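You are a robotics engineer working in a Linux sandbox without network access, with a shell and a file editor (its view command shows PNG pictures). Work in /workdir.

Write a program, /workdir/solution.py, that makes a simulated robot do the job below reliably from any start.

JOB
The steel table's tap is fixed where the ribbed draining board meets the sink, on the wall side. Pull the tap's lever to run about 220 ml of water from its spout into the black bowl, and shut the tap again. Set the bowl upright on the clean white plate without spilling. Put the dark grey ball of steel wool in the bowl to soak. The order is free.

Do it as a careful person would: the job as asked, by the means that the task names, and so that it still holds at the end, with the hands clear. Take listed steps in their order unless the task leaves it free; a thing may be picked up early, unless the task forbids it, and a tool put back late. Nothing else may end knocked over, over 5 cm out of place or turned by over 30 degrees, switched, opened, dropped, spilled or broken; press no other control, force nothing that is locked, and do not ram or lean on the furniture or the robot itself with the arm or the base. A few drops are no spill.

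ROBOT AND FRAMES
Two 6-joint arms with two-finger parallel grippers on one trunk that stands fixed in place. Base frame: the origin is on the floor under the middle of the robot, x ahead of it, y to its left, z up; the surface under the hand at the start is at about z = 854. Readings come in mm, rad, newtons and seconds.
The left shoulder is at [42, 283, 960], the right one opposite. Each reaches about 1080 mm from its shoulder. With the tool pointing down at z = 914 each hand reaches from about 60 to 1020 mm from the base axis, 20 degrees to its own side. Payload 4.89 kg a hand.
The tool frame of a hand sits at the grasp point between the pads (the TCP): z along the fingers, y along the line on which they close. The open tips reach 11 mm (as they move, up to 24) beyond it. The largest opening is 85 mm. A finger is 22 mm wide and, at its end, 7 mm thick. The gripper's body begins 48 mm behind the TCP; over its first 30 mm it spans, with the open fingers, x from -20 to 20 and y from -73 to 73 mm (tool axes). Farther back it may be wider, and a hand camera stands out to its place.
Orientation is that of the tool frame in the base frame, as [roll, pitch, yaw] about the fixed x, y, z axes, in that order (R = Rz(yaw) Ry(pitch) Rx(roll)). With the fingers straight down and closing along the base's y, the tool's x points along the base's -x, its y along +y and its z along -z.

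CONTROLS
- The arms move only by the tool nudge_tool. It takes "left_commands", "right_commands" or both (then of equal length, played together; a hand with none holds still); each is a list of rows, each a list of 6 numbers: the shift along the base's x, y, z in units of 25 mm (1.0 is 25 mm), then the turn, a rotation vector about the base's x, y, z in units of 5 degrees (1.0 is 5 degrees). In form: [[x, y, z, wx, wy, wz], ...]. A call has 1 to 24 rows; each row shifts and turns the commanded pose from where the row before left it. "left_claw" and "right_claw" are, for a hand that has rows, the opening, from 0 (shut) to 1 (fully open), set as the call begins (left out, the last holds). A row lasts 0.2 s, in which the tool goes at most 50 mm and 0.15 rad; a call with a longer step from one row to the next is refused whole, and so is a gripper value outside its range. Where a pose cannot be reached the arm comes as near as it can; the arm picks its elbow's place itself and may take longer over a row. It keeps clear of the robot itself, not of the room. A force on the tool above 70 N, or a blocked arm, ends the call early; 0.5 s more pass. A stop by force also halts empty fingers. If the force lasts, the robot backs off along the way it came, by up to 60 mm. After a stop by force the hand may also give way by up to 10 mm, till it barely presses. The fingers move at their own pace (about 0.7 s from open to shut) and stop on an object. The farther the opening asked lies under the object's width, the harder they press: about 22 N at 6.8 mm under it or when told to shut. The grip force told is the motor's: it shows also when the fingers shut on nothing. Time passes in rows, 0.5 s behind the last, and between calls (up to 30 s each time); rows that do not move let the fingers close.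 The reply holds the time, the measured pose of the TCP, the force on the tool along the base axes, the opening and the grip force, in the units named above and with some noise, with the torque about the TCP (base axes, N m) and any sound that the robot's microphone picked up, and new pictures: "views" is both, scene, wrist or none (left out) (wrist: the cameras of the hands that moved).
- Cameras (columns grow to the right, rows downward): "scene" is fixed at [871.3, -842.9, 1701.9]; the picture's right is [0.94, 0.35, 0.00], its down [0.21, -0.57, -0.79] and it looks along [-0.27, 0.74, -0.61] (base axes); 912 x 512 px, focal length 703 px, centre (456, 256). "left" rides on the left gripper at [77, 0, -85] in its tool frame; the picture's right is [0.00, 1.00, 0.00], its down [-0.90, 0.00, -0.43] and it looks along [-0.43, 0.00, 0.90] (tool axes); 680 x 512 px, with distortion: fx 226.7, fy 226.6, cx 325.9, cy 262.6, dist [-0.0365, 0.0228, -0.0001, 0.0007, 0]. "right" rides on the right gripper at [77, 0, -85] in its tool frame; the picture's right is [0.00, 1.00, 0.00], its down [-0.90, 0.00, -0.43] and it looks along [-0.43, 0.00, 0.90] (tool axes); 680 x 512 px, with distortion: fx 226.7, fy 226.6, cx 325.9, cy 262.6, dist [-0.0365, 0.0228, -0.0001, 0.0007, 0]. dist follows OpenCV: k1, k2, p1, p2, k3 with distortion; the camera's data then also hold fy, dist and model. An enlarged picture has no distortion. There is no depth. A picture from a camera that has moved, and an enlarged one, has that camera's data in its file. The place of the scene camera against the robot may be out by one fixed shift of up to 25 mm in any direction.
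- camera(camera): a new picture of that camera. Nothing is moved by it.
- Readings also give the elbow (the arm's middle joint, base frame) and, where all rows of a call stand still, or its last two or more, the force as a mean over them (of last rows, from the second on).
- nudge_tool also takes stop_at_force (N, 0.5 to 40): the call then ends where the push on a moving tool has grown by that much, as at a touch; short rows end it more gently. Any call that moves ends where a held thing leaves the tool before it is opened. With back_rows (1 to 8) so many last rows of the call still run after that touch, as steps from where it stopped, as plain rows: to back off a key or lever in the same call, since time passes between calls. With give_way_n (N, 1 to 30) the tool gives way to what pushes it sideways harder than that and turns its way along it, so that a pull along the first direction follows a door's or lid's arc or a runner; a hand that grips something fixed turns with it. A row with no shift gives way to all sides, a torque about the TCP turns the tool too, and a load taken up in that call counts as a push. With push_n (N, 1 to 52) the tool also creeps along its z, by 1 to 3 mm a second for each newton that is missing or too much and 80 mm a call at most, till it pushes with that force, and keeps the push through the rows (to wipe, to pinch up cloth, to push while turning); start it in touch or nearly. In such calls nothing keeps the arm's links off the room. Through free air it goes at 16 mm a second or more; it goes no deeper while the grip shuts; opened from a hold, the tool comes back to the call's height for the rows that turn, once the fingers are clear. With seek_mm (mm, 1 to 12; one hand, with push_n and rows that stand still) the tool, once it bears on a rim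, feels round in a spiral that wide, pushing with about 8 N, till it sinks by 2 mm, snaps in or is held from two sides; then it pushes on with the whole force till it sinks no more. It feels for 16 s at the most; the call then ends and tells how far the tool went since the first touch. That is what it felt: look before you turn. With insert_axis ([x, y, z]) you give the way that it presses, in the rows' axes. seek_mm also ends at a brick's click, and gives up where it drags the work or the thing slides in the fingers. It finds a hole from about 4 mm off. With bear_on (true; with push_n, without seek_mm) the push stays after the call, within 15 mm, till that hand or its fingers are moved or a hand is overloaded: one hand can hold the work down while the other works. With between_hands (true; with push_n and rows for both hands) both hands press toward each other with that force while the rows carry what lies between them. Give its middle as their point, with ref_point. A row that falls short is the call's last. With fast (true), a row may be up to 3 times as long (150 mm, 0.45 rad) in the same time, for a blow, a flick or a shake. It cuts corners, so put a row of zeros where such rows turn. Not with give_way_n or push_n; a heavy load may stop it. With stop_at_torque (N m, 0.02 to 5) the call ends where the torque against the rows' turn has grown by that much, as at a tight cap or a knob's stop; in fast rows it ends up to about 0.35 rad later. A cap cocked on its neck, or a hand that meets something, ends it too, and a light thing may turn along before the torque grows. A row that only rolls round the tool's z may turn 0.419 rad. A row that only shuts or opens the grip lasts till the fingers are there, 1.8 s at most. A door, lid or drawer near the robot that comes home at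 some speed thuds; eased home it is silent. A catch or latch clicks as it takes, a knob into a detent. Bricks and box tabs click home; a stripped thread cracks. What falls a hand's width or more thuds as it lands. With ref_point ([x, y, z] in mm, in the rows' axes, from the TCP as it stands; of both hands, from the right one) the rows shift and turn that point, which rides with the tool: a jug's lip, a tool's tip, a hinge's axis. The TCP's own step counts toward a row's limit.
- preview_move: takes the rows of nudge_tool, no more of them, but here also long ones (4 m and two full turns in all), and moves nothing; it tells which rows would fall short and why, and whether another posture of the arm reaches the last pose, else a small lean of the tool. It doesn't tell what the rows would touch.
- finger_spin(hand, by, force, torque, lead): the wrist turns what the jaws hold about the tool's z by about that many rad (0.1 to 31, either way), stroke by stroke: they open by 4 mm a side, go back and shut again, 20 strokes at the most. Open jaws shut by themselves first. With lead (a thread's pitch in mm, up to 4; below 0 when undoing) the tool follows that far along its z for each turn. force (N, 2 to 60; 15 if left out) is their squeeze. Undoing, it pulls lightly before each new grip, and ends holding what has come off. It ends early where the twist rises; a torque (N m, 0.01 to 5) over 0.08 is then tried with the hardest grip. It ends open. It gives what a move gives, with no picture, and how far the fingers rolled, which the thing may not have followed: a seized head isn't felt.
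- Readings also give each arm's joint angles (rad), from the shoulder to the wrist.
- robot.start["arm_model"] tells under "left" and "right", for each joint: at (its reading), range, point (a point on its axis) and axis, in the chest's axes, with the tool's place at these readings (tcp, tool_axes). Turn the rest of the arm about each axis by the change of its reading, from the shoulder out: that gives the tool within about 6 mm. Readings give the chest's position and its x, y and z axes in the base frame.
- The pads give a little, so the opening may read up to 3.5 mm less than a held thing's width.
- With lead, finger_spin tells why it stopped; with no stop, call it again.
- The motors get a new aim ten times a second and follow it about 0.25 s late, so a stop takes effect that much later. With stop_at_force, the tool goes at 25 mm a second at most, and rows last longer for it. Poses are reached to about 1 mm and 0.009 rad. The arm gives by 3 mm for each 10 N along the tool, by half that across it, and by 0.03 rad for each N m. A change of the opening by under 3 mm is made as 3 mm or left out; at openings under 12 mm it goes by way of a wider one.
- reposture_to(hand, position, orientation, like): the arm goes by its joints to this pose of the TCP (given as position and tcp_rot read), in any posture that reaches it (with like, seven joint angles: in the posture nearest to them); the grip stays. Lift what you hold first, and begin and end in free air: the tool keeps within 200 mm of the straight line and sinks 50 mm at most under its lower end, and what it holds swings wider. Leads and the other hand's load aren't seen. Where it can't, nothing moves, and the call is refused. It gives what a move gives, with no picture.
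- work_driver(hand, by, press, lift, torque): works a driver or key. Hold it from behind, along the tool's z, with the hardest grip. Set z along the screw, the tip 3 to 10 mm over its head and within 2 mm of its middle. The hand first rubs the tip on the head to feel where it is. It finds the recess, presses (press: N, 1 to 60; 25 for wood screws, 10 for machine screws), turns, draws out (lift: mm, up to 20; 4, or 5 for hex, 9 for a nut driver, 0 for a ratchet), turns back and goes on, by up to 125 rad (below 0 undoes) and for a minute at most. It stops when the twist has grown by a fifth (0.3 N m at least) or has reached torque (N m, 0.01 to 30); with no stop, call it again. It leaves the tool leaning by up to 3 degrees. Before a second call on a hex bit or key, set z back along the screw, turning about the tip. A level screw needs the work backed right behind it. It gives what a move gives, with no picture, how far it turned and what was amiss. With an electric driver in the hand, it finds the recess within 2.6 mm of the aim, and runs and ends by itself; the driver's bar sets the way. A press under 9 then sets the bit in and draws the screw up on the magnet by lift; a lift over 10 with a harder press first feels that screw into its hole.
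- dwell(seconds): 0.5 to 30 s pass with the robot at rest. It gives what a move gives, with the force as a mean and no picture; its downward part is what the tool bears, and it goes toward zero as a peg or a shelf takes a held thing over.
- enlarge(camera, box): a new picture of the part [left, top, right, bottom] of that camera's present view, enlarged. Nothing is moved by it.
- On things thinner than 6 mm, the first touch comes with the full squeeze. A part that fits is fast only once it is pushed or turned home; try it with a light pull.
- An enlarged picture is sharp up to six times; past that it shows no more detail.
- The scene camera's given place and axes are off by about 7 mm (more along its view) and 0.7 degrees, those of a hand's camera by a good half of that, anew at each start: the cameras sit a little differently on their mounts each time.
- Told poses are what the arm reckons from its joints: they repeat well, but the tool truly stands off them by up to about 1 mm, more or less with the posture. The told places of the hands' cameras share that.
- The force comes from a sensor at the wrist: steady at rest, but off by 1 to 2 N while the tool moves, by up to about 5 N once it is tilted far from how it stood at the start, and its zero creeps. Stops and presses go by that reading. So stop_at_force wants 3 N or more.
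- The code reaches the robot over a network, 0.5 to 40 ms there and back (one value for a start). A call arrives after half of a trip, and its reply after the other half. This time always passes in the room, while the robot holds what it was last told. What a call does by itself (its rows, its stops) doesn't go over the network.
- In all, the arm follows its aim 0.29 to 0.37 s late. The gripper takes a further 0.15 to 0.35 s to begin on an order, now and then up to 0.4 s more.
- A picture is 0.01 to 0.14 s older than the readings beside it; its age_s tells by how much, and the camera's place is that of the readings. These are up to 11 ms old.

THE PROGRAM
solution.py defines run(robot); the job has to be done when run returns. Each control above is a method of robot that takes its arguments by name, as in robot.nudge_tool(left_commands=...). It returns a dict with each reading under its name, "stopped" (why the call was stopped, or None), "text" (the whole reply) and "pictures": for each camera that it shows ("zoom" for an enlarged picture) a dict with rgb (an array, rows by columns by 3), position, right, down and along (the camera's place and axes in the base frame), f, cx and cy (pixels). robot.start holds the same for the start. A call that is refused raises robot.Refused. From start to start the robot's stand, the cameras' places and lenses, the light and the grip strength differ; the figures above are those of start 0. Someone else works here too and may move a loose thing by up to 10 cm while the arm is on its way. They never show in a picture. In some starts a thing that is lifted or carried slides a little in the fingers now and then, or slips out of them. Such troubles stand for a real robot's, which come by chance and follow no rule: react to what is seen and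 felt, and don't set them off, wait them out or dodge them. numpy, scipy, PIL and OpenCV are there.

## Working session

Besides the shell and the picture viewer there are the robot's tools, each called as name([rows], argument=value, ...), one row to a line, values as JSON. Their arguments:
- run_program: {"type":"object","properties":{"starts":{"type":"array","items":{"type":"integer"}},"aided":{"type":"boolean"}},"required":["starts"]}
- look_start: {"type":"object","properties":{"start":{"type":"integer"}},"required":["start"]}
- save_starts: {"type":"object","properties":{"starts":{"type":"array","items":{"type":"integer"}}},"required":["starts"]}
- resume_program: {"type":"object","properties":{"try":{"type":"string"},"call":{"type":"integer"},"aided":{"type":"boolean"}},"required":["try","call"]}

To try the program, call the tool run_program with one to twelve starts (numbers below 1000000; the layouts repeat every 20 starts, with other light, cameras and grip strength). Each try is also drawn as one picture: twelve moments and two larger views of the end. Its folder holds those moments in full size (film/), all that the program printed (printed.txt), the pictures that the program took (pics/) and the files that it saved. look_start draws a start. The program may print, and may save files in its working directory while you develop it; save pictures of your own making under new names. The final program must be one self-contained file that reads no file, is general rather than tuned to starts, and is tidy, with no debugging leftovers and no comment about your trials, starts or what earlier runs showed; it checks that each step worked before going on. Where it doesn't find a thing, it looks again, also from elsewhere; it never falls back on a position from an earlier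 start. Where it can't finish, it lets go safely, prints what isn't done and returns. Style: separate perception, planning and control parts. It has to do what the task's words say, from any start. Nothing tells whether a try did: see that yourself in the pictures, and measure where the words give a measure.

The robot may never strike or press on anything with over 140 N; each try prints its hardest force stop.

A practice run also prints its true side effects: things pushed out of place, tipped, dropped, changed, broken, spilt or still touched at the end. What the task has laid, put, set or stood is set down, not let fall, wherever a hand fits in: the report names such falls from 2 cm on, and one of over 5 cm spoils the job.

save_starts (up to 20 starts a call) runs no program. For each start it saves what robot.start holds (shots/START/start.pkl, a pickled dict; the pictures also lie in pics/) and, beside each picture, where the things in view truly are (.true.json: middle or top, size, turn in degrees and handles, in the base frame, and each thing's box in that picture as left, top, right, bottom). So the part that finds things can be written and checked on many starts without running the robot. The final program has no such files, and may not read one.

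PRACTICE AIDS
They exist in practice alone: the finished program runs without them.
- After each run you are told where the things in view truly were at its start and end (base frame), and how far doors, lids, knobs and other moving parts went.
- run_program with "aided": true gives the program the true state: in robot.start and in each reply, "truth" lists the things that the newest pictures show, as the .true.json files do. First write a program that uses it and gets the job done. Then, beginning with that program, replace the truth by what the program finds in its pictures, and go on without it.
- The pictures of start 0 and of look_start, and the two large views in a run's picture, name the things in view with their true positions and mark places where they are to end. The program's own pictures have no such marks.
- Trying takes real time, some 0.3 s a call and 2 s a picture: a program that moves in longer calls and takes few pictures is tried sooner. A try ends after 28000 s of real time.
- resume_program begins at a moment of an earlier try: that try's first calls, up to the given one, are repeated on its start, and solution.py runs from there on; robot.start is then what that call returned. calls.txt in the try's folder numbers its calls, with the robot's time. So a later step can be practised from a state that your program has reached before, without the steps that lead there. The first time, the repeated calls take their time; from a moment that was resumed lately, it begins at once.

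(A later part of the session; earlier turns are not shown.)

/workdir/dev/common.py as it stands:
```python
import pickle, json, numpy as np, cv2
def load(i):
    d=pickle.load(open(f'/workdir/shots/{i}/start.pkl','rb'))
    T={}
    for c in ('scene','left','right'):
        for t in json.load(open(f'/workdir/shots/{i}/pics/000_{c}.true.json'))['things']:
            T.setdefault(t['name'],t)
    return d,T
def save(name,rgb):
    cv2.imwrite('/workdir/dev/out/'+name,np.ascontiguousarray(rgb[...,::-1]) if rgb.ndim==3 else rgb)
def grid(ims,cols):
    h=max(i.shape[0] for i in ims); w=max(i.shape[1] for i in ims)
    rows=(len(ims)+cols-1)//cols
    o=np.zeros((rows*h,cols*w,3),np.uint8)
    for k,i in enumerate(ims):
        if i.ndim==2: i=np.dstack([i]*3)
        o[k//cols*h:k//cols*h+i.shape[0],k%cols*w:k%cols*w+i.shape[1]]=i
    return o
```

View /workdir/dev/out/scenes0.png

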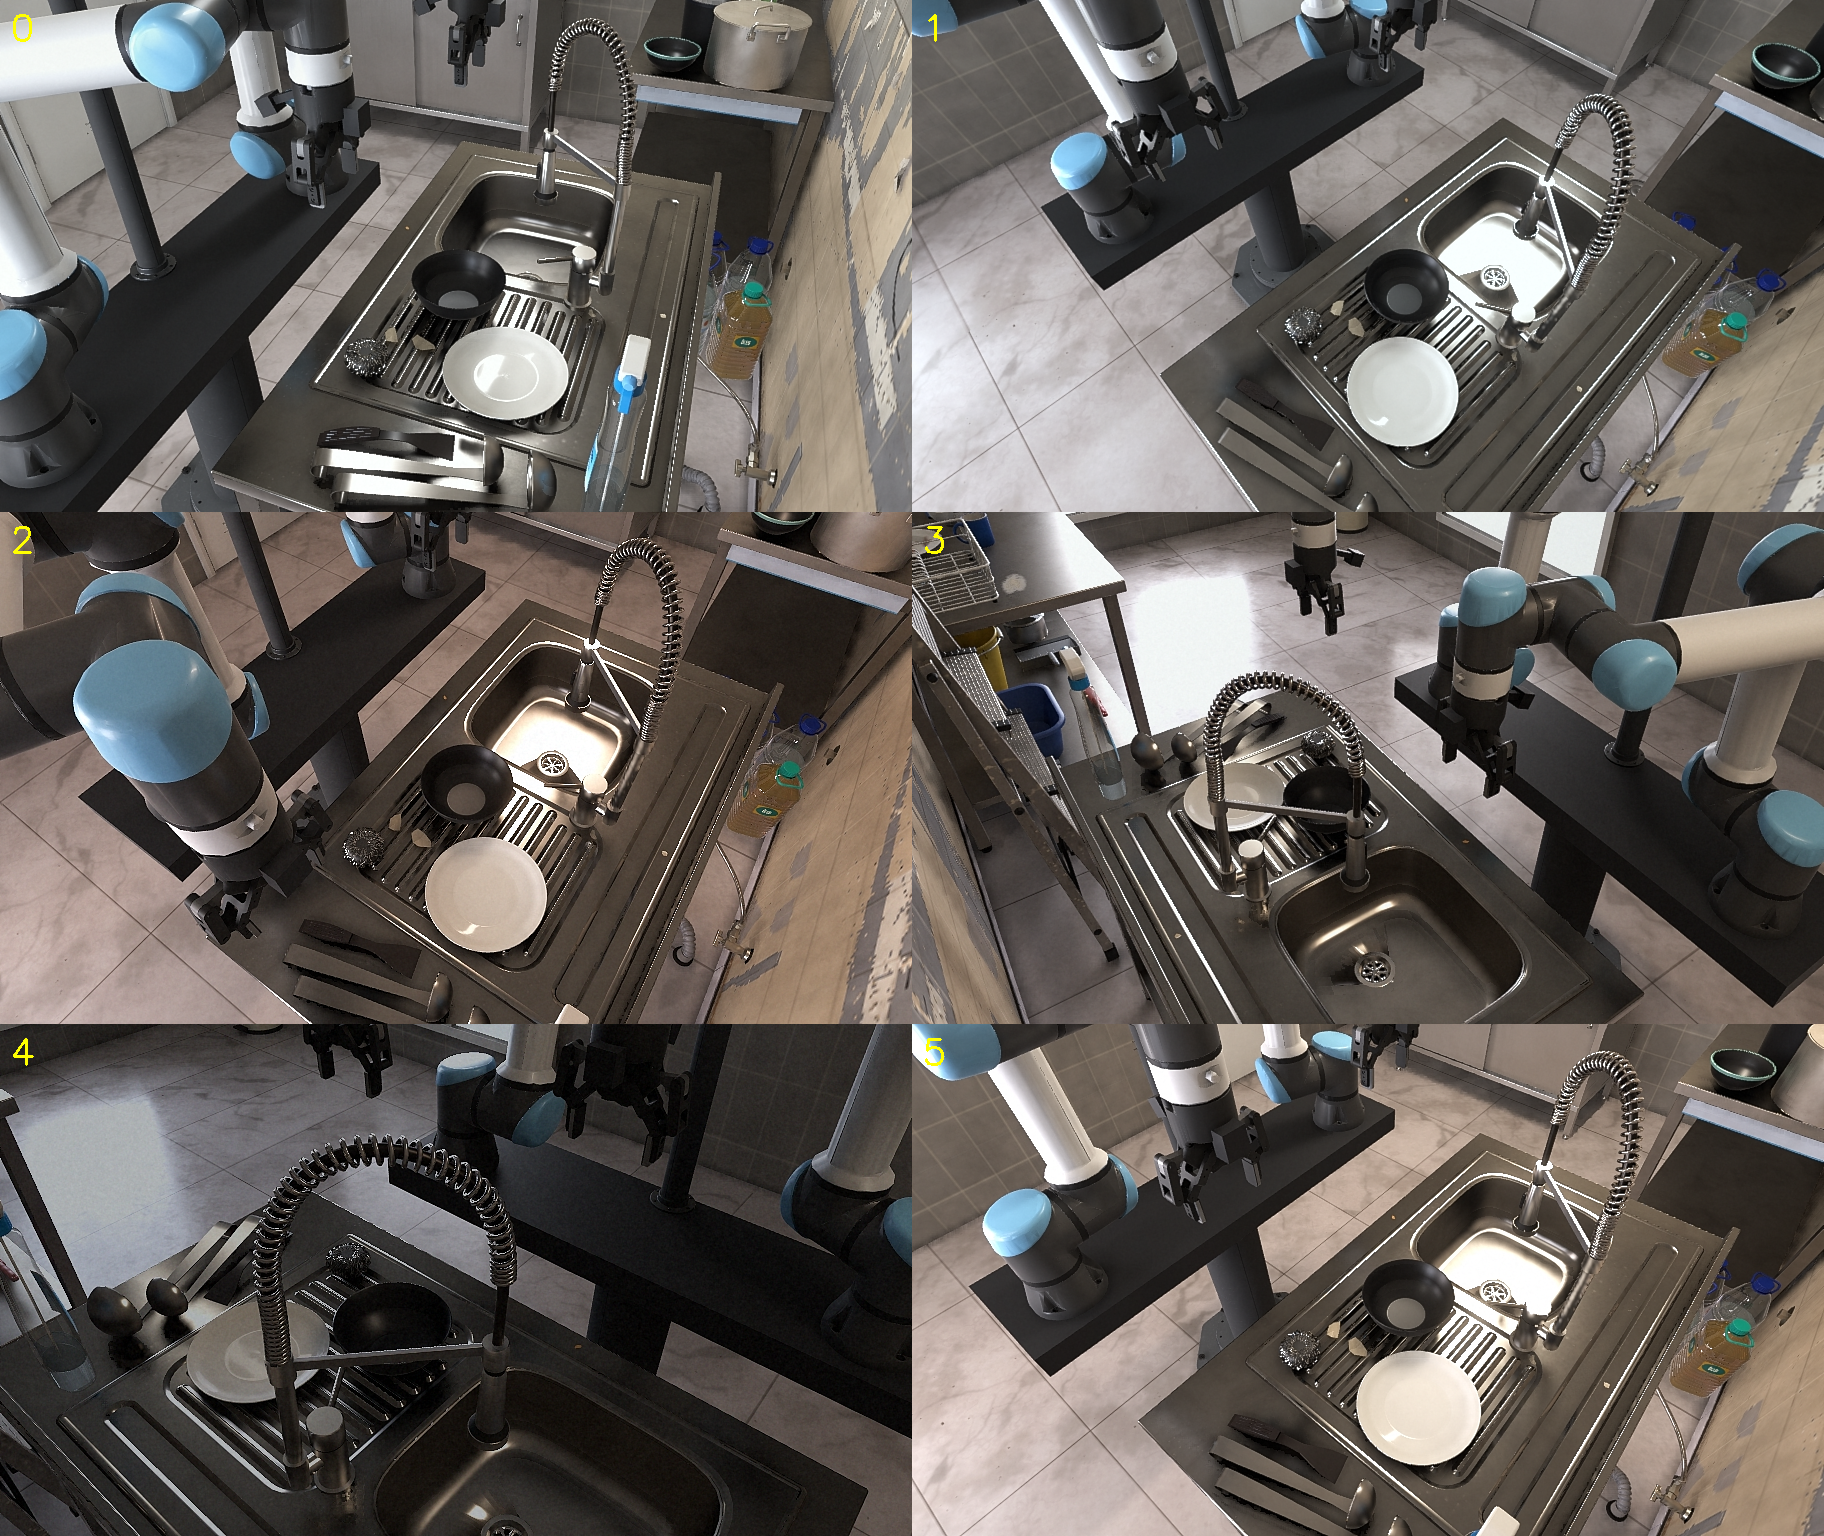

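View /workdir/dev/out/scenes6.png

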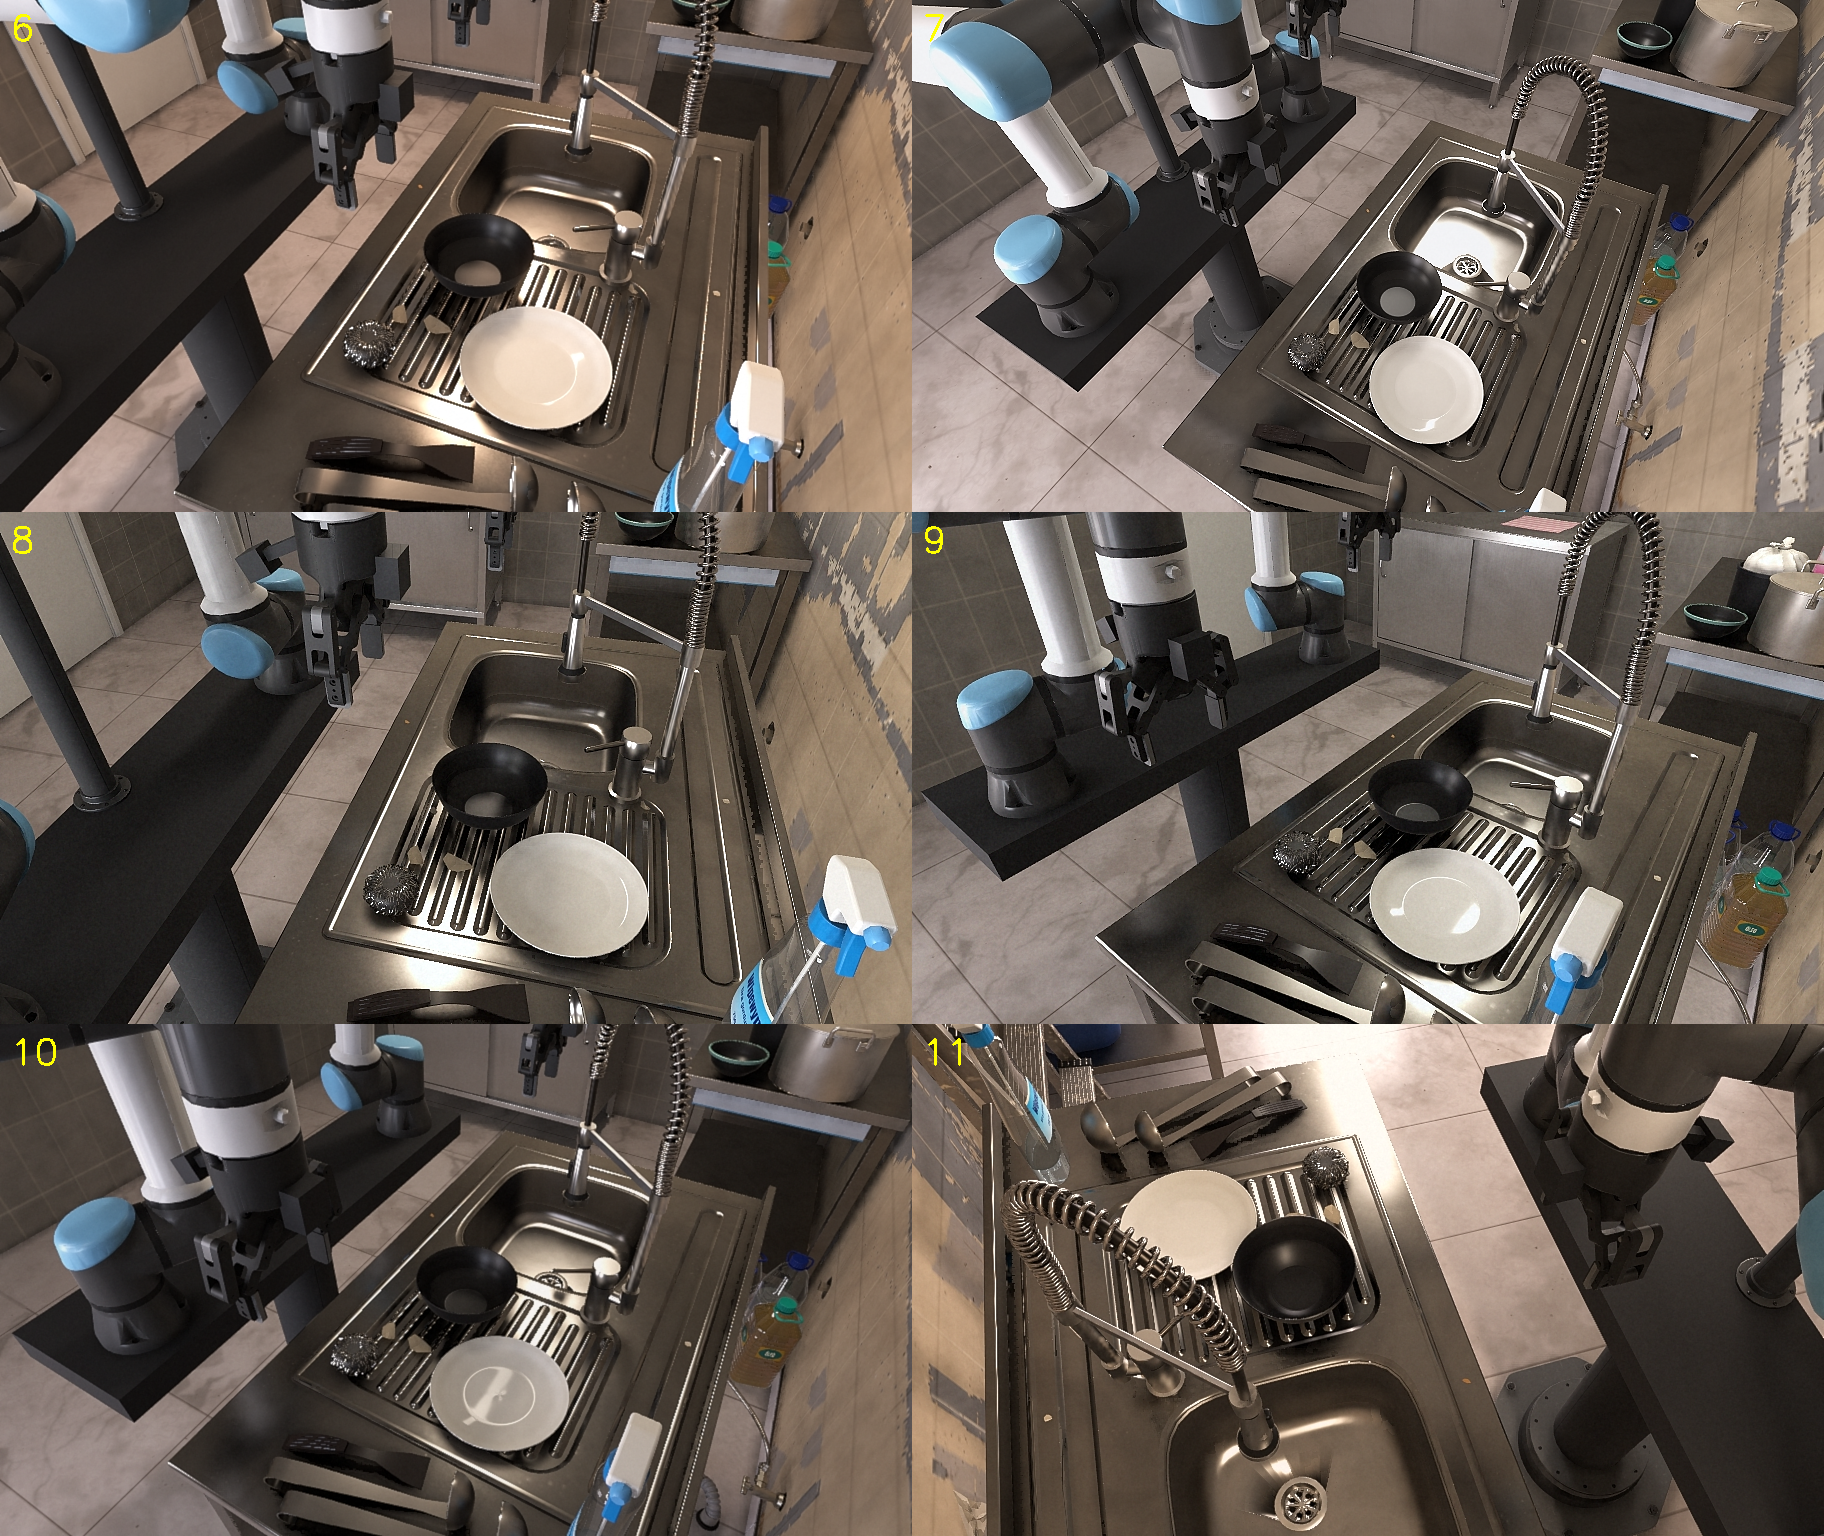

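View /workdir/dev/out/scenes12.png

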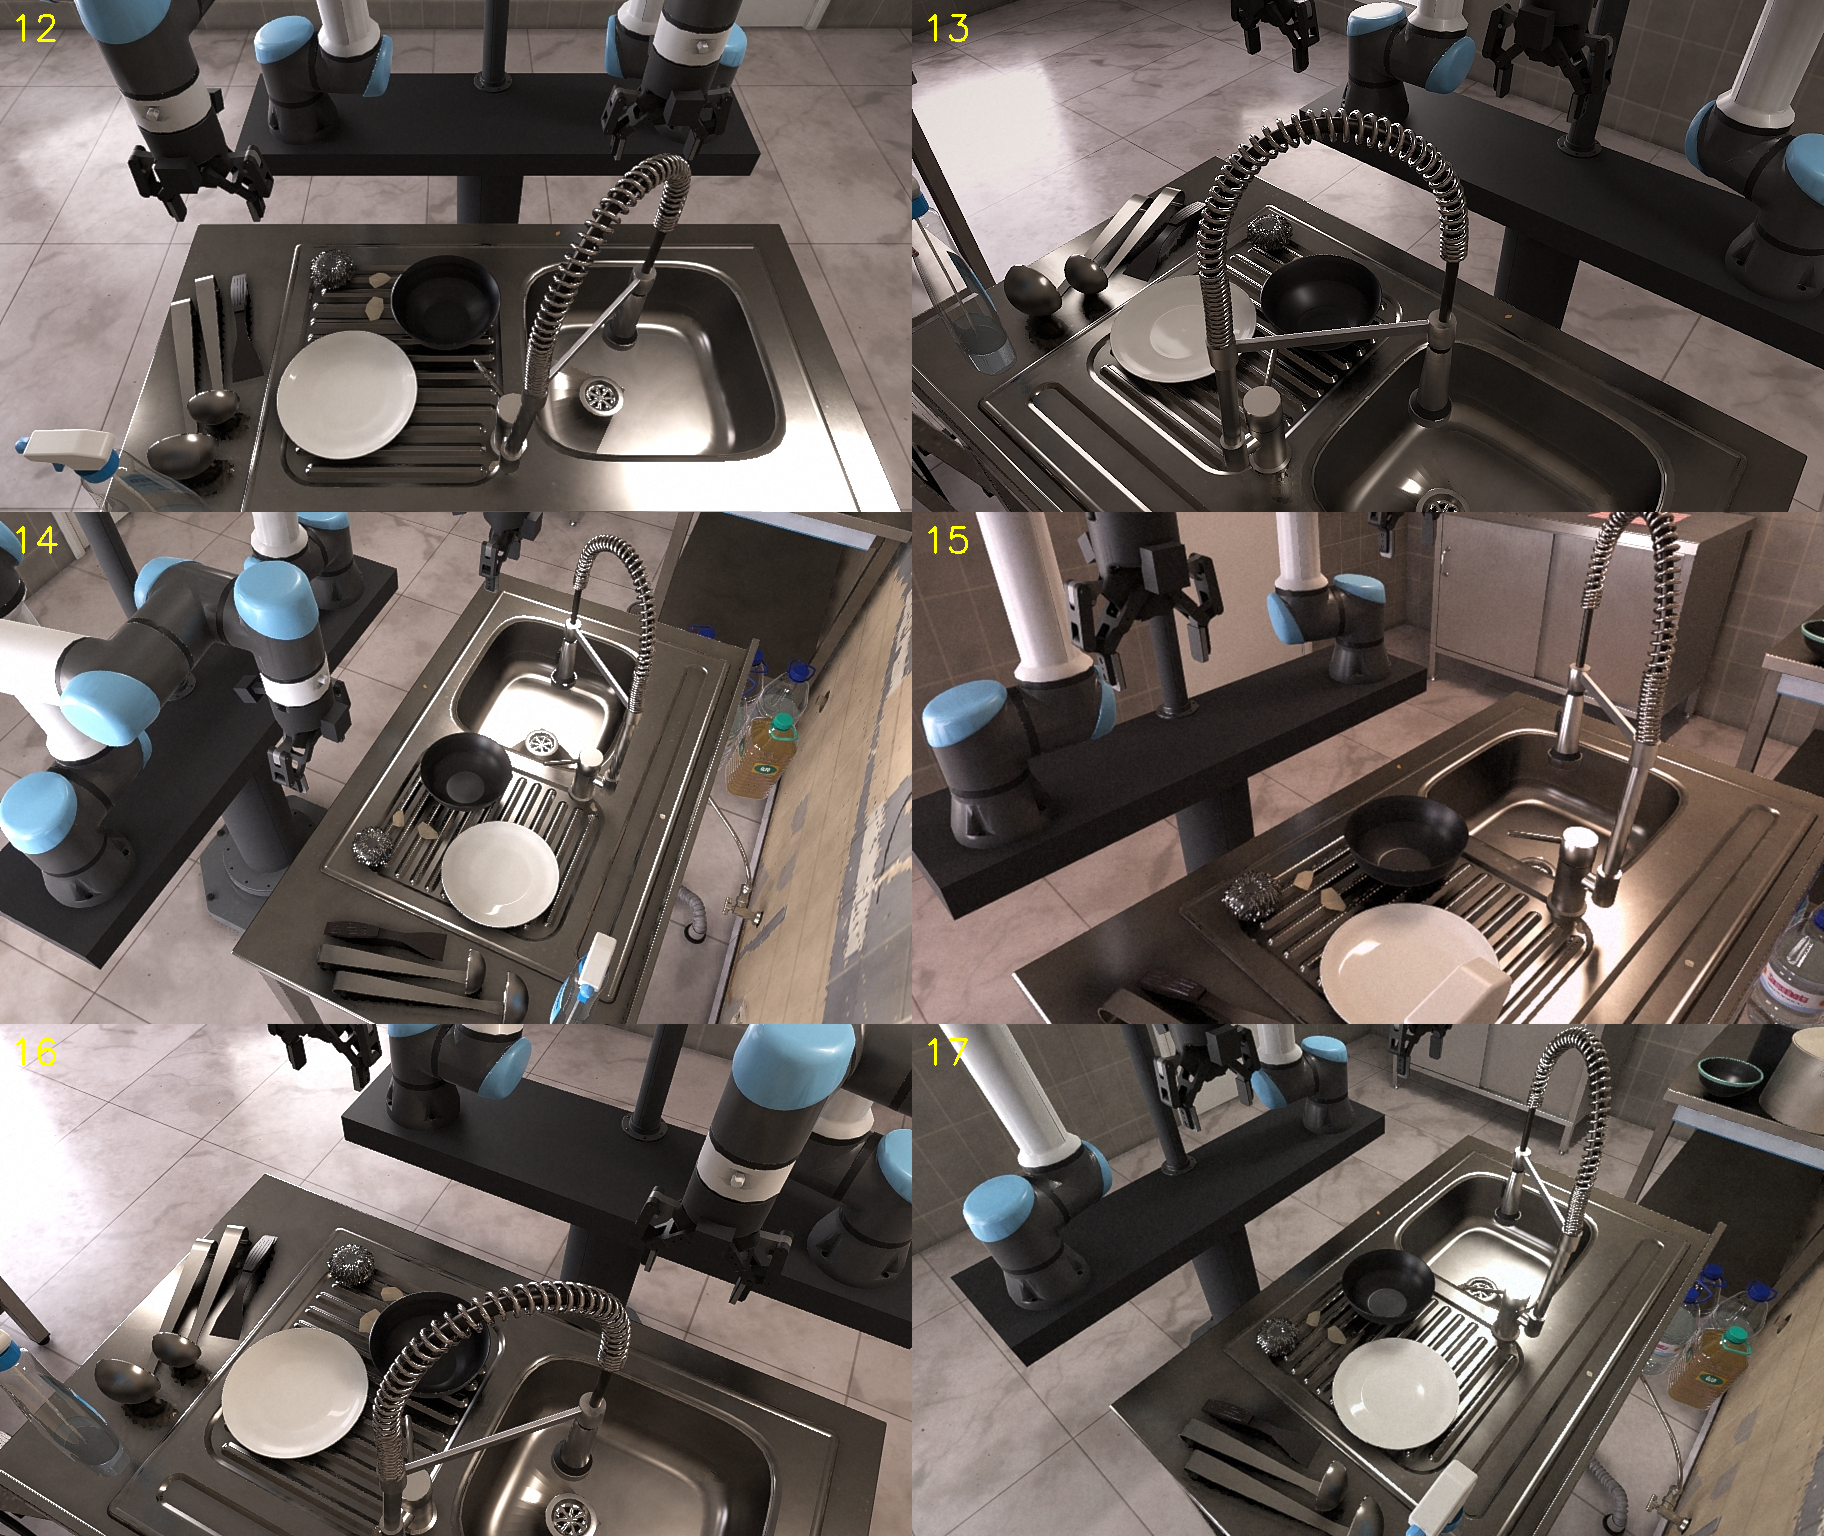

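```bash
cd /workdir/dev; python3 -c "
from common import *
ims=[]
for i in (1,3,4,9,10,15):
    d,T=load(i)
    for c in ('right','left'):
        im=d['pictures'][c]['rgb'].copy(); cv2.putText(im,str(i)+c,(10,40),0,1.2,(255,255,0),2); ims.append(im)
save('wr.png',grid(ims[:6],2)); save('wr2.png',grid(ims[6:],2))
for i in range(20):
    d,T=load(i)
    print(i,[(round(d['pictures'][c]['f'],1),d['pictures'][c]['cx'],d['pictures'][c]['cy'],d['pictures'][c]['rgb'].shape, d['pictures'][c].get('dist')) for c in ('left','right')])
for i in (2,10):
    d,T=load(i)
    for k,t in T.items(): print(t)
"
```

```text
0 [(226.7, 325.9, 262.6, (512, 680, 3), array([-0.0365,  0.0228, -0.0001,  0.0007,  0.    ])), (226.7, 325.9, 262.6, (512, 680, 3), array([-0.0365,  0.0228, -0.0001,  0.0007,  0.    ]))]
1 [(226.7, 325.9, 262.6, (512, 680, 3), array([-0.0365,  0.0228, -0.0001,  0.0007,  0.    ])), (226.7, 325.9, 262.6, (512, 680, 3), array([-0.0365,  0.0228, -0.0001,  0.0007,  0.    ]))]
2 [(226.7, 325.9, 262.6, (512, 680, 3), array([-0.0365,  0.0228, -0.0001,  0.0007,  0.    ])), (226.7, 325.9, 262.6, (512, 680, 3), array([-0.0365,  0.0228, -0.0001,  0.0007,  0.    ]))]
3 [(226.7, 325.9, 262.6, (512, 680, 3), array([-0.0365,  0.0228, -0.0001,  0.0007,  0.    ])), (226.7, 325.9, 262.6, (512, 680, 3), array([-0.0365,  0.0228, -0.0001,  0.0007,  0.    ]))]
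4 [(226.7, 325.9, 262.6, (512, 680, 3), array([-0.0365,  0.0228, -0.0001,  0.0007,  0.    ])), (226.7, 325.9, 262.6, (512, 680, 3), array([-0.0365,  0.0228, -0.0001,  0.0007,  0.    ]))]
5 [(226.7, 325.9, 262.6, (512, 680, 3), array([-0.0365,  0.0228, -0.0001,  0.0007,  0.    ])), (226.7, 325.9, 262.6, (512, 680, 3), array([-0.0365,  0.0228, -0.0001,  0.0007,  0.    ]))]
6 [(226.7, 325.9, 262.6, (512, 680, 3), array([-0.0365,  0.0228, -0.0001,  0.0007,  0.    ])), (226.7, 325.9, 262.6, (512, 680, 3), array([-0.0365,  0.0228, -0.0001,  0.0007,  0.    ]))]
7 [(226.7, 325.9, 262.6, (512, 680, 3), array([-0.0365,  0.0228, -0.0001,  0.0007,  0.    ])), (226.7, 325.9, 262.6, (512, 680, 3), array([-0.0365,  0.0228, -0.0001,  0.0007,  0.    ]))]
8 [(226.7, 325.9, 262.6, (512, 680, 3), array([-0.0365,  0.0228, -0.0001,  0.0007,  0.    ])), (226.7, 325.9, 262.6, (512, 680, 3), array([-0.0365,  0.0228, -0.0001,  0.0007,  0.    ]))]
9 [(226.7, 325.9, 262.6, (512, 680, 3), array([-0.0365,  0.0228, -0.0001,  0.0007,  0.    ])), (226.7, 325.9, 262.6, (512, 680, 3), array([-0.0365,  0.0228, -0.0001,  0.0007,  0.    ]))]
10 [(226.7, 325.9, 262.6, (512, 680, 3), array([-0.0365,  0.0228, -0.0001,  0.0007,  0.    ])), (226.7, 325.9, 262.6, (512, 680, 3), array([-0.0365,  0.0228, -0.0001,  0.0007,  0.    ]))]
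11 [(226.7, 325.9, 262.6, (512, 680, 3), array([-0.0365,  0.0228, -0.0001,  0.0007,  0.    ])), (226.7, 325.9, 262.6, (512, 680, 3), array([-0.0365,  0.0228, -0.0001,  0.0007,  0.    ]))]
12 [(226.7, 325.9, 262.6, (512, 680, 3), array([-0.0365,  0.0228, -0.0001,  0.0007,  0.    ])), (226.7, 325.9, 262.6, (512, 680, 3), array([-0.0365,  0.0228, -0.0001,  0.0007,  0.    ]))]
13 [(226.7, 325.9, 262.6, (512, 680, 3), array([-0.0365,  0.0228, -0.0001,  0.0007,  0.    ])), (226.7, 325.9, 262.6, (512, 680, 3), array([-0.0365,  0.0228, -0.0001,  0.0007,  0.    ]))]
14 [(226.7, 325.9, 262.6, (512, 680, 3), array([-0.0365,  0.0228, -0.0001,  0.0007,  0.    ])), (226.7, 325.9, 262.6, (512, 680, 3), array([-0.0365,  0.0228, -0.0001,  0.0007,  0.    ]))]
15 [(226.7, 325.9, 262.6, (512, 680, 3), array([-0.0365,  0.0228, -0.0001,  0.0007,  0.    ])), (226.7, 325.9, 262.6, (512, 680, 3), array([-0.0365,  0.0228, -0.0001,  0.0007,  0.    ]))]
16 [(226.7, 325.9, 262.6, (512, 680, 3), array([-0.0365,  0.0228, -0.0001,  0.0007,  0.    ])), (226.7, 325.9, 262.6, (512, 680, 3), array([-0.0365,  0.0228, -0.0001,  0.0007,  0.    ]))]
17 [(226.7, 325.9, 262.6, (512, 680, 3), array([-0.0365,  0.0228, -0.0001,  0.0007,  0.    ])), (226.7, 325.9, 262.6, (512, 680, 3), array([-0.0365,  0.0228, -0.0001,  0.0007,  0.    ]))]
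18 [(226.7, 325.9, 262.6, (512, 680, 3), array([-0.0365,  0.0228, -0.0001,  0.0007,  0.    ])), (226.7, 325.9, 262.6, (512, 680, 3), array([-0.0365,  0.0228, -0.0001,  0.0007,  0.    ]))]
19 [(226.7, 325.9, 262.6, (512, 680, 3), array([-0.0365,  0.0228, -0.0001,  0.0007,  0.    ])), (226.7, 325.9, 262.6, (512, 680, 3), array([-0.0365,  0.0228, -0.0001,  0.0007,  0.    ]))]
{'name': 'plastic bowl', 'centre': [560.0, -150.0, 887.0], 'size': [166.0, 166.0, 65.0], 'yaw': -90.0, 'tilt': 0, 'foot_top_z': [854.0, 919.0], 'box': [420, 232, 514, 312]}
{'name': 'side plate', 'centre': [690.0, -290.0, 864.0], 'size': [200.0, 197.0, 20.0], 'yaw': -90.0, 'tilt': 0, 'foot_top_z': [854.0, 874.0], 'box': [425, 325, 547, 440]}
{'name': 'steel scourer', 'centre': [470.0, -340.0, 871.0], 'size': [74.0, 74.0, 35.0], 'yaw': -90.0, 'tilt': 0, 'foot_top_z': [854.0, 889.0], 'box': [342, 315, 384, 356]}
{'name': 'spray head', 'centre': [880.0, -485.0, 1013.0], 'size': [80.0, 34.0, 296.0], 'yaw': -90.0, 'tilt': 0, 'foot_top_z': [865.0, 1161.0], 'box': [555, 492, 589, 512]}
{'name': 'spray button', 'centre': [634.0, 87.0, 1018.0], 'handles': [[629.0, 86.0, 1018.0]], 'moves': 'slides', 'axis': [1.0, 0.1, 0.0], 'now': -0.0, 'shut_open': [0.0, 3.0], 'box': [570, 157, 577, 174]}
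{'name': 'small ladle', 'centre': [613.0, -505.0, 883.0], 'size': [68.0, 67.0, 268.0], 'yaw': -72.0, 'tilt': 91, 'foot_top_z': [848.0, 918.0], 'box': [282, 431, 453, 510]}
{'name': 'plastic scraper', 'centre': [564.0, -472.0, 864.0], 'size': [46.0, 201.0, 28.0], 'yaw': -74.0, 'tilt': 0, 'foot_top_z': [850.0, 878.0], 'box': [298, 407, 422, 467]}
{'name': 'spray spout', 'centre': [721.0, 19.0, 1171.0], 'handles': [[649.0, 89.0, 1026.0]], 'moves': 'turns', 'axis': [0.0, 0.0, 1.0], 'pivot': [802.0, -66.0, 940.0], 'now': -0.0, 'shut_open': [0.0, 75.0], 'box': [564, 26, 685, 298]}
{'name': 'large ladle', 'centre': [674.0, -527.0, 891.0], 'size': [86.0, 85.0, 301.0], 'yaw': -72.0, 'tilt': 90, 'foot_top_z': [848.0, 935.0], 'box': [291, 463, 491, 512]}
{'name': 'spray bottle', 'centre': [880.0, -474.0, 983.0], 'size': [98.0, 55.0, 266.0], 'yaw': -90.0, 'tilt': 0, 'foot_top_z': [850.0, 1116.0]}
{'name': 'paint flake', 'centre': [542.0, -266.0, 861.0], 'size': [39.0, 28.0, 19.0], 'yaw': -16.0, 'tilt': 31, 'foot_top_z': [841.0, 880.0], 'box': [412, 317, 431, 335]}
{'name': 'plastic bowl', 'centre': [560.0, -150.0, 887.0], 'size': [166.0, 166.0, 65.0], 'yaw': -90.0, 'tilt': 0, 'foot_top_z': [854.0, 919.0], 'box': [416, 221, 518, 300]}
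{'name': 'side plate', 'centre': [690.0, -290.0, 864.0], 'size': [200.0, 197.0, 20.0], 'yaw': -90.0, 'tilt': 0, 'foot_top_z': [854.0, 874.0], 'box': [430, 312, 569, 427]}
{'name': 'steel scourer', 'centre': [470.0, -340.0, 871.0], 'size': [74.0, 74.0, 35.0], 'yaw': -90.0, 'tilt': 0, 'foot_top_z': [854.0, 889.0], 'box': [330, 309, 379, 353]}
{'name': 'spray button', 'centre': [634.0, 87.0, 1018.0], 'handles': [[629.0, 87.0, 1018.0]], 'moves': 'slides', 'axis': [0.99, 0.1, 0.0], 'now': -0.0, 'shut_open': [0.0, 3.0], 'box': [567, 135, 574, 154]}
{'name': 'spray spout', 'centre': [721.0, 19.0, 1171.0], 'handles': [[649.0, 89.0, 1026.0]], 'moves': 'turns', 'axis': [0.0, 0.0, 1.0], 'pivot': [802.0, -66.0, 940.0], 'now': -0.0, 'shut_open': [0.0, 75.0], 'box': [562, 0, 692, 268]}
{'name': 'plastic scraper', 'centre': [564.0, -471.0, 864.0], 'size': [46.0, 201.0, 28.0], 'yaw': -74.0, 'tilt': 0, 'foot_top_z': [850.0, 878.0], 'box': [281, 409, 431, 466]}
{'name': 'small ladle', 'centre': [613.0, -505.0, 883.0], 'size': [68.0, 67.0, 268.0], 'yaw': -72.0, 'tilt': 91, 'foot_top_z': [848.0, 918.0], 'box': [263, 433, 475, 507]}
{'name': 'spray head', 'centre': [880.0, -485.0, 1013.0], 'size': [80.0, 34.0, 296.0], 'yaw': -90.0, 'tilt': 0, 'foot_top_z': [865.0, 1161.0], 'box': [597, 389, 662, 512]}
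{'name': 'tap lever', 'centre': [755.0, -64.0, 949.0], 'handles': [[703.0, -98.0, 955.0]], 'moves': 'turns', 'axis': [-0.55, 0.83, 0.0], 'pivot': [768.0, -55.0, 939.0], 'now': -0.0, 'shut_open': [0.0, 24.0], 'box': [552, 234, 621, 265]}
{'name': 'spray trigger', 'centre': [880.0, -505.0, 1121.0], 'handles': [[880.0, -511.0, 1112.0]], 'moves': 'turns', 'axis': [1.0, 0.0, 0.0], 'pivot': [880.0, -500.0, 1140.0], 'now': -0.0, 'shut_open': [0.0, 20.0], 'box': [602, 471, 623, 499]}
{'name': 'paint flake', 'centre': [375.0, 45.0, 851.0], 'size': [12.0, 6.0, 2.0], 'yaw': -30.0, 'tilt': 7, 'foot_top_z': [849.0, 853.0]}
{'name': 'large ladle', 'centre': [674.0, -527.0, 891.0], 'size': [86.0, 85.0, 301.0], 'yaw': -72.0, 'tilt': 90, 'foot_top_z': [848.0, 935.0], 'box': [277, 466, 529, 512]}
{'name': 'spray bottle', 'centre': [880.0, -474.0, 983.0], 'size': [98.0, 55.0, 266.0], 'yaw': -90.0, 'tilt': 0, 'foot_top_z': [850.0, 1116.0], 'box': [567, 438, 648, 512]}
```

View /workdir/dev/out/wr.png

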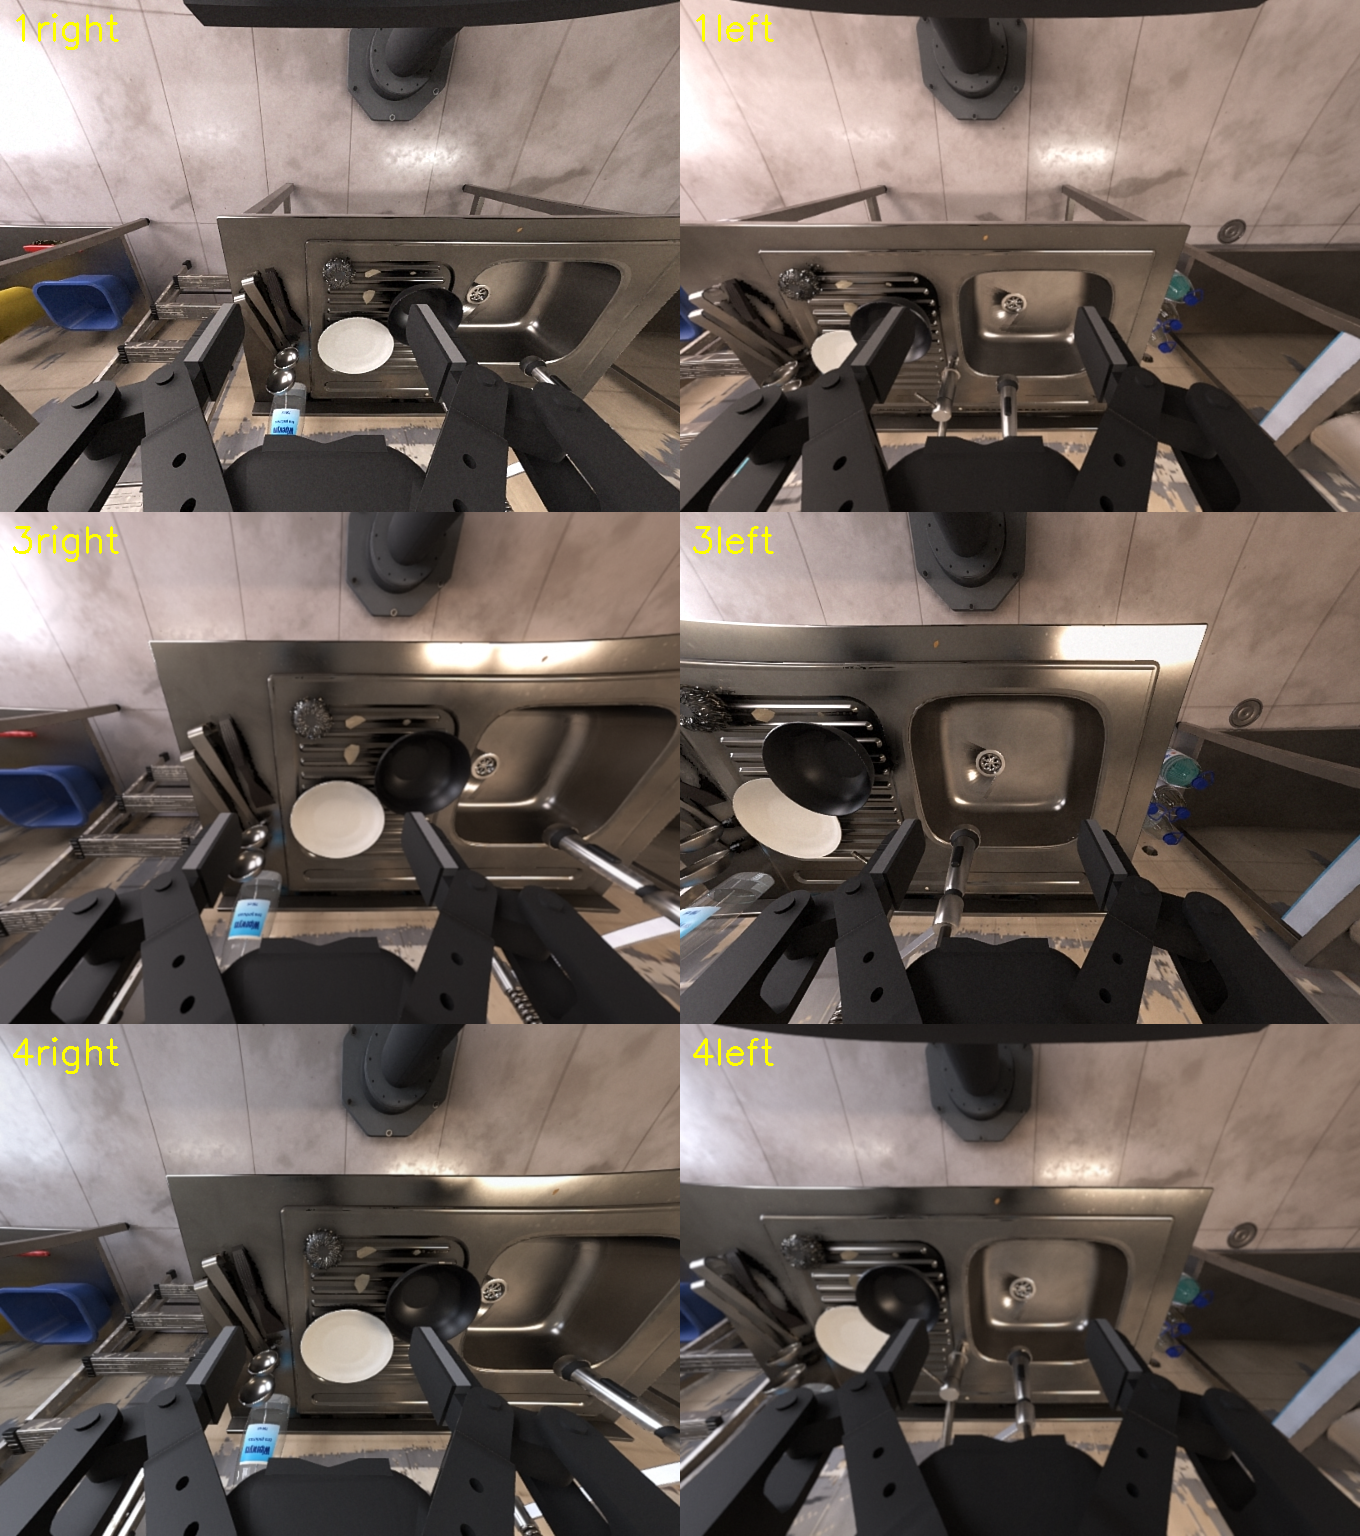

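```bash
cd /workdir/dev; cat > lib0.py <<'E'
import pickle
import numpy as np, cv2
from scipy.spatial.transform import Rotation as Rot
np.set_printoptions(precision=2,suppress=True,linewidth=150)
def unit(v):
    v=np.asarray(v,float); return v/np.linalg.norm(v)
def frame(z,y):
    z=unit(z); y=np.asarray(y,float); y=unit(y-z*(y@z)); return np.column_stack([np.cross(y,z),y,z])
DOWN=frame([0,0,-1],[0,1,0])
class Bot:
    def __init__(s,robot):
        s.r=robot; s.last=robot.start; s.n=0; s.truth={}; s.note(robot.start)
    def note(s,rep):
        if 'left_position' in rep: s.last=rep
        tr=rep.get('truth')
        if tr:
            if isinstance(tr,dict): tr=tr.get('things',tr)
            for t in tr: s.truth[t['name']]=t
        return rep
    def pose(s,h):
        return np.array(s.last[h+'_position']),Rot.from_euler('xyz',s.last[h+'_tcp_rot']).as_matrix()
    def rows(s,h,p,R,n=None,speed=30,turn=0.1):
        p0,R0=s.pose(h)
        p=p0 if p is None else np.asarray(p,float); R=R0 if R is None else R
        d=p-p0; w=Rot.from_matrix(R@R0.T).as_rotvec()
        if n is None: n=int(max(2,np.ceil(1.5*np.linalg.norm(d)/speed),np.ceil(1.5*np.linalg.norm(w)/turn)))
        t=np.linspace(0,1,n+1); f=np.diff(t*t*(3-2*t))
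        return [list(np.r_[d*k/25,np.degrees(w)*k/5]) for k in f]
    def go(s,h,p=None,R=None,claw=None,n=None,speed=40,turn=0.13,**kw):
        rows=s.rows(h,p,R,n,speed,turn)
        for i in range(0,len(rows),24):
            a={h+'_commands':rows[i:i+24]}
            if claw is not None: a[h+'_claw']=claw
            rep=s.note(s.r.nudge_tool(**a,**kw))
            if rep['stopped']: print('STOP',rep['stopped']); break
        return rep
    def still(s,h,n=3,claw=None,**kw):
        a={h+'_commands':[[0]*6]*n}
        if claw is not None: a[h+'_claw']=claw
        return s.note(s.r.nudge_tool(**a,**kw))
    def show(s,h,tag=''):
        l=s.last; print(tag,'t',l['time'],h,l[h+'_position'],l[h+'_tcp_rot'],'F',l[h+'_force'],'T',l[h+'_wrist_torque'],'open',l[h+'_opening'],l[h+'_grasp_force'],l['stopped'])
    def pic(s,cam,name=None):
        rep=s.note(s.r.camera(camera=cam)); p=rep['pictures'][cam]
        if name: pickle.dump(dict(pic=p,rd={k:v for k,v in s.last.items() if k not in('pictures',)}),open(name+'.pkl','wb'))
        return p
    def zoom(s,cam,box,name=None):
        rep=s.r.enlarge(camera=cam,box=[int(b) for b in box]); p=rep['pictures']['zoom']
        if name: pickle.dump(dict(pic=p,rd={k:v for k,v in s.last.items() if k not in('pictures',)}),open(name+'.pkl','wb'))
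        return p
E
cat > e1.py <<'E'
def run(robot):
    b=Bot(robot)
    print(robot.start.get('truth'))
    b.zoom('scene',[520,110,680,330],'tap')
    b.zoom('scene',[330,230,520,390],'bowl')
    b.zoom('scene',[230,30,400,220],'grip')
    b.zoom('scene',[525,225,635,320],'lever')
    for i in range(3):
        r=b.note(robot.dwell(seconds=1)); print(r['text']); print({k:v for k,v in r.items() if k not in('text','pictures','truth')})
    # look at the bowl from the side
    b.go('left',[450,330,1200])
    b.go('right',[500,-200,1000],frame([0.1,0.8,-0.6],[-1,0,0])); b.show('right')
    b.pic('right','side'); b.zoom('right',[200,150,480,360],'sidez')
    b.go('right',[560,-60,1100],DOWN)
    b.go('right',[610,50,1050],DOWN); b.pic('right','top')
    b.go('right',[640,60,1020],frame([0.5*.83,0.5*.55,-0.86],[-.55,.83,0])); b.pic('right','lev');  b.zoom('right',[200,200,480,440],'levz')
    b.go('right',[500,-150,1150],DOWN)
    b.go('left',[480,300,1020],frame([0.7,0,-0.7],[0,1,0])); b.pic('left','spout'); b.zoom('left',[200,200,480,440],'spoutz')
E
cat lib0.py e1.py > ../solution.py
```

```text
(no output)
```

run_program(starts=[0], aided=true)

```text
start 0: the program ran to its end; ended at 26 s after 21 calls; force stops 0; side effects: none; picture: runs/002_start0/film.png
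truly, at the start (base frame, mm): plastic bowl middle [560.0, 50.0, 887.0], turned -90.0 degrees; side plate middle [690.0, -90.0, 864.0], turned -90.0 degrees; steel scourer middle [470.0, -140.0, 871.0], turned -90.0 degrees; spray spout middle [721.0, 219.0, 1171.0], turned to -0.0 degrees (shut 0.0, open 75.0); spray button middle [634.0, 287.0, 1018.0], slid to -0.0 (shut 0.0, open 3.0); paint flake middle [479.0, -62.0, 856.0], turned -69.0 degrees; paint flake middle [542.0, -66.0, 861.0], turned -16.0 degrees; plastic scraper middle [564.0, -271.0, 864.0], turned -74.0 degrees; tap lever middle [755.0, 136.0, 949.0], turned to -0.0 degrees (shut 0.0, open 24.0); paint flake middle [481.0, 32.0, 853.0], turned -94.0 degrees; small ladle middle [613.0, -305.0, 883.0], turned -72.0 degrees
truly, at the end (base frame, mm): plastic bowl middle [560.0, 50.0, 887.0], turned -90.0 degrees; side plate middle [690.0, -90.0, 864.0], turned -90.0 degrees; steel scourer middle [470.0, -140.0, 871.0], turned -90.0 degrees; spray button middle [634.0, 287.0, 1018.0], slid to -0.0 (shut 0.0, open 3.0); paint flake middle [375.0, 245.0, 851.0], turned -30.0 degrees; spray spout middle [721.0, 219.0, 1171.0], turned to -0.0 degrees (shut 0.0, open 75.0); paint flake middle [542.0, -66.0, 861.0], turned -16.0 degrees; paint flake middle [479.0, -62.0, 856.0], turned -69.0 degrees; plastic scraper middle [564.0, -271.0, 864.0], turned -74.0 degrees; paint flake middle [481.0, 32.0, 853.0], turned -94.0 degrees; tap lever middle [755.0, 136.0, 949.0], turned to -0.0 degrees (shut 0.0, open 24.0); small ladle middle [613.0, -305.0, 883.0], turned -72.0 degrees; large ladle middle [674.0, -327.0, 891.0], turned -72.0 degrees; paint flake middle [790.0, 117.0, 852.0], turned -58.0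 degrees; spray head middle [880.0, -285.0, 1013.0], turned -90.0 degrees; spray trigger middle [880.0, -305.0, 1121.0], turned to -0.0 degrees (shut 0.0, open 20.0)
truly, parts that move: spray spout turns from 0 (shut) to 75 (open) degrees: -0 at the start, -0 to -0 on the way, -0 at the end; spray button slides from 0 (shut) to 3 (open) mm: -0 at the start, -0 to -0 on the way, -0 at the end; tap lever turns from 0 (shut) to 24 (open) degrees: -0 at the start, -0 to -0 on the way, -0 at the end; spray trigger turns from 0 (shut) to 20 (open) degrees: -0 at the start, -0 to -0 on the way, -0 at the end
4.6], 'left_tcp_rot': [3.141, 0.0, -3.142], 'left_force': [0.0, 0.0, 0.2], 'left_mean force': [-0.06, -0.02, 0.03], 'left_wrist_torque': [-0.01, 0.0, -0.01], 'left_opening': 85.1, 'left_grasp_force': 0.1, 'left_joint angles': [0.131, -0.021, 0.0, 1.381, 1.361, 1.571, 0.131], 'left_elbow': [50.9, 414.1, 1385.1], 'right_position': [452.0, -144.9, 1202.9], 'right_tcp_rot': [3.14, 0.003, 3.142], 'right_force': [0.0, -0.3, 0.1], 'right_mean force': [-0.04, -0.02, -0.02], 'right_wrist_torque': [0.05, 0.0, 0.0], 'right_opening': 85.1, 'right_grasp_force': 0.1, 'right_joint angles': [0.328, -0.066, 0.0, 1.484, 1.419, 1.571, 0.328], 'right_elbow': [30.9, -423.0, 1384.1], 'chest position': [-0.1, 0.0, 959.9], 'chest axes': [[1.0, 0.0, 0.0], [0.0, 1.0, 0.0], [0.0, 0.0, 1.0]]}
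time: 4.7
left_position: [513.3, 225.4, 1224.6]
left_tcp_rot: [3.141, 0.0, -3.142]
left_force: [0.1, -0.2, 0.3]
left_mean force: [-0.05, 0.01, 0.05]
left_wrist_torque: [0.02, 0.02, 0.0]
left_opening: 85.1
left_grasp_force: 0.0
left_joint angles: [0.131, -0.021, 0.0, 1.381, 1.361, 1.571, 0.131]
left_elbow: [50.9, 414.1, 1385.1]
right_position: [452.0, -144.9, 1202.9]
right_tcp_rot: [3.14, 0.003, 3.142]
right_force: [0.1, 0.2, 0.1]
right_mean force: [-0.07, -0.03, -0.03]
right_wrist_torque: [-0.02, 0.02, 0.01]
right_opening: 85.1
right_grasp_force: 0.1
right_joint angles: [0.328, -0.066, 0.0, 1.484, 1.419, 1.571, 0.328]
right_elbow: [30.9, -423.0, 1384.1]
chest position: [-0.1, 0.0, 959.9]
chest axes: [[1.0, 0.0, 0.0], [0.0, 1.0, 0.0], [0.0, 0.0, 1.0]]
{'stopped': None, 'time': 4.7, 'left_position': [513.3, 225.4, 1224.6], 'left_tcp_rot': [3.141, 0.0, -3.142], 'left_force': [0.1, -0.2, 0.3], 'left_mean force': [-0.05, 0.01, 0.05], 'left_wrist_torque': [0.02, 0.02, 0.0], 'left_opening': 85.1, 'left_grasp_force': 0.0, 'left_joint angles': [0.131, -0.021, 0.0, 1.381, 1.361, 1.571, 0.131], 'left_elbow': [50.9, 414.1, 1385.1], 'right_position': [452.0, -144.9, 1202.9], 'right_tcp_rot': [3.14, 0.003, 3.142], 'right_force': [0.1, 0.2, 0.1], 'right_mean force': [-0.07, -0.03, -0.03], 'right_wrist_torque': [-0.02, 0.02, 0.01], 'right_opening': 85.1, 'right_grasp_force': 0.1, 'right_joint angles': [0.328, -0.066, 0.0, 1.484, 1.419, 1.571, 0.328], 'right_elbow': [30.9, -423.0, 1384.1], 'chest position': [-0.1, 0.0, 959.9], 'chest axes': [[1.0, 0.0, 0.0], [0.0, 1.0, 0.0], [0.0, 0.0, 1.0]]}
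 t 11.0 right [499.8, -199.8, 999.9] [-3.039, 0.925, -1.569] F [0.2, 1.2, -0.1] T [-0.13, 0.0, -0.01] open 85.1 0.0 None
```

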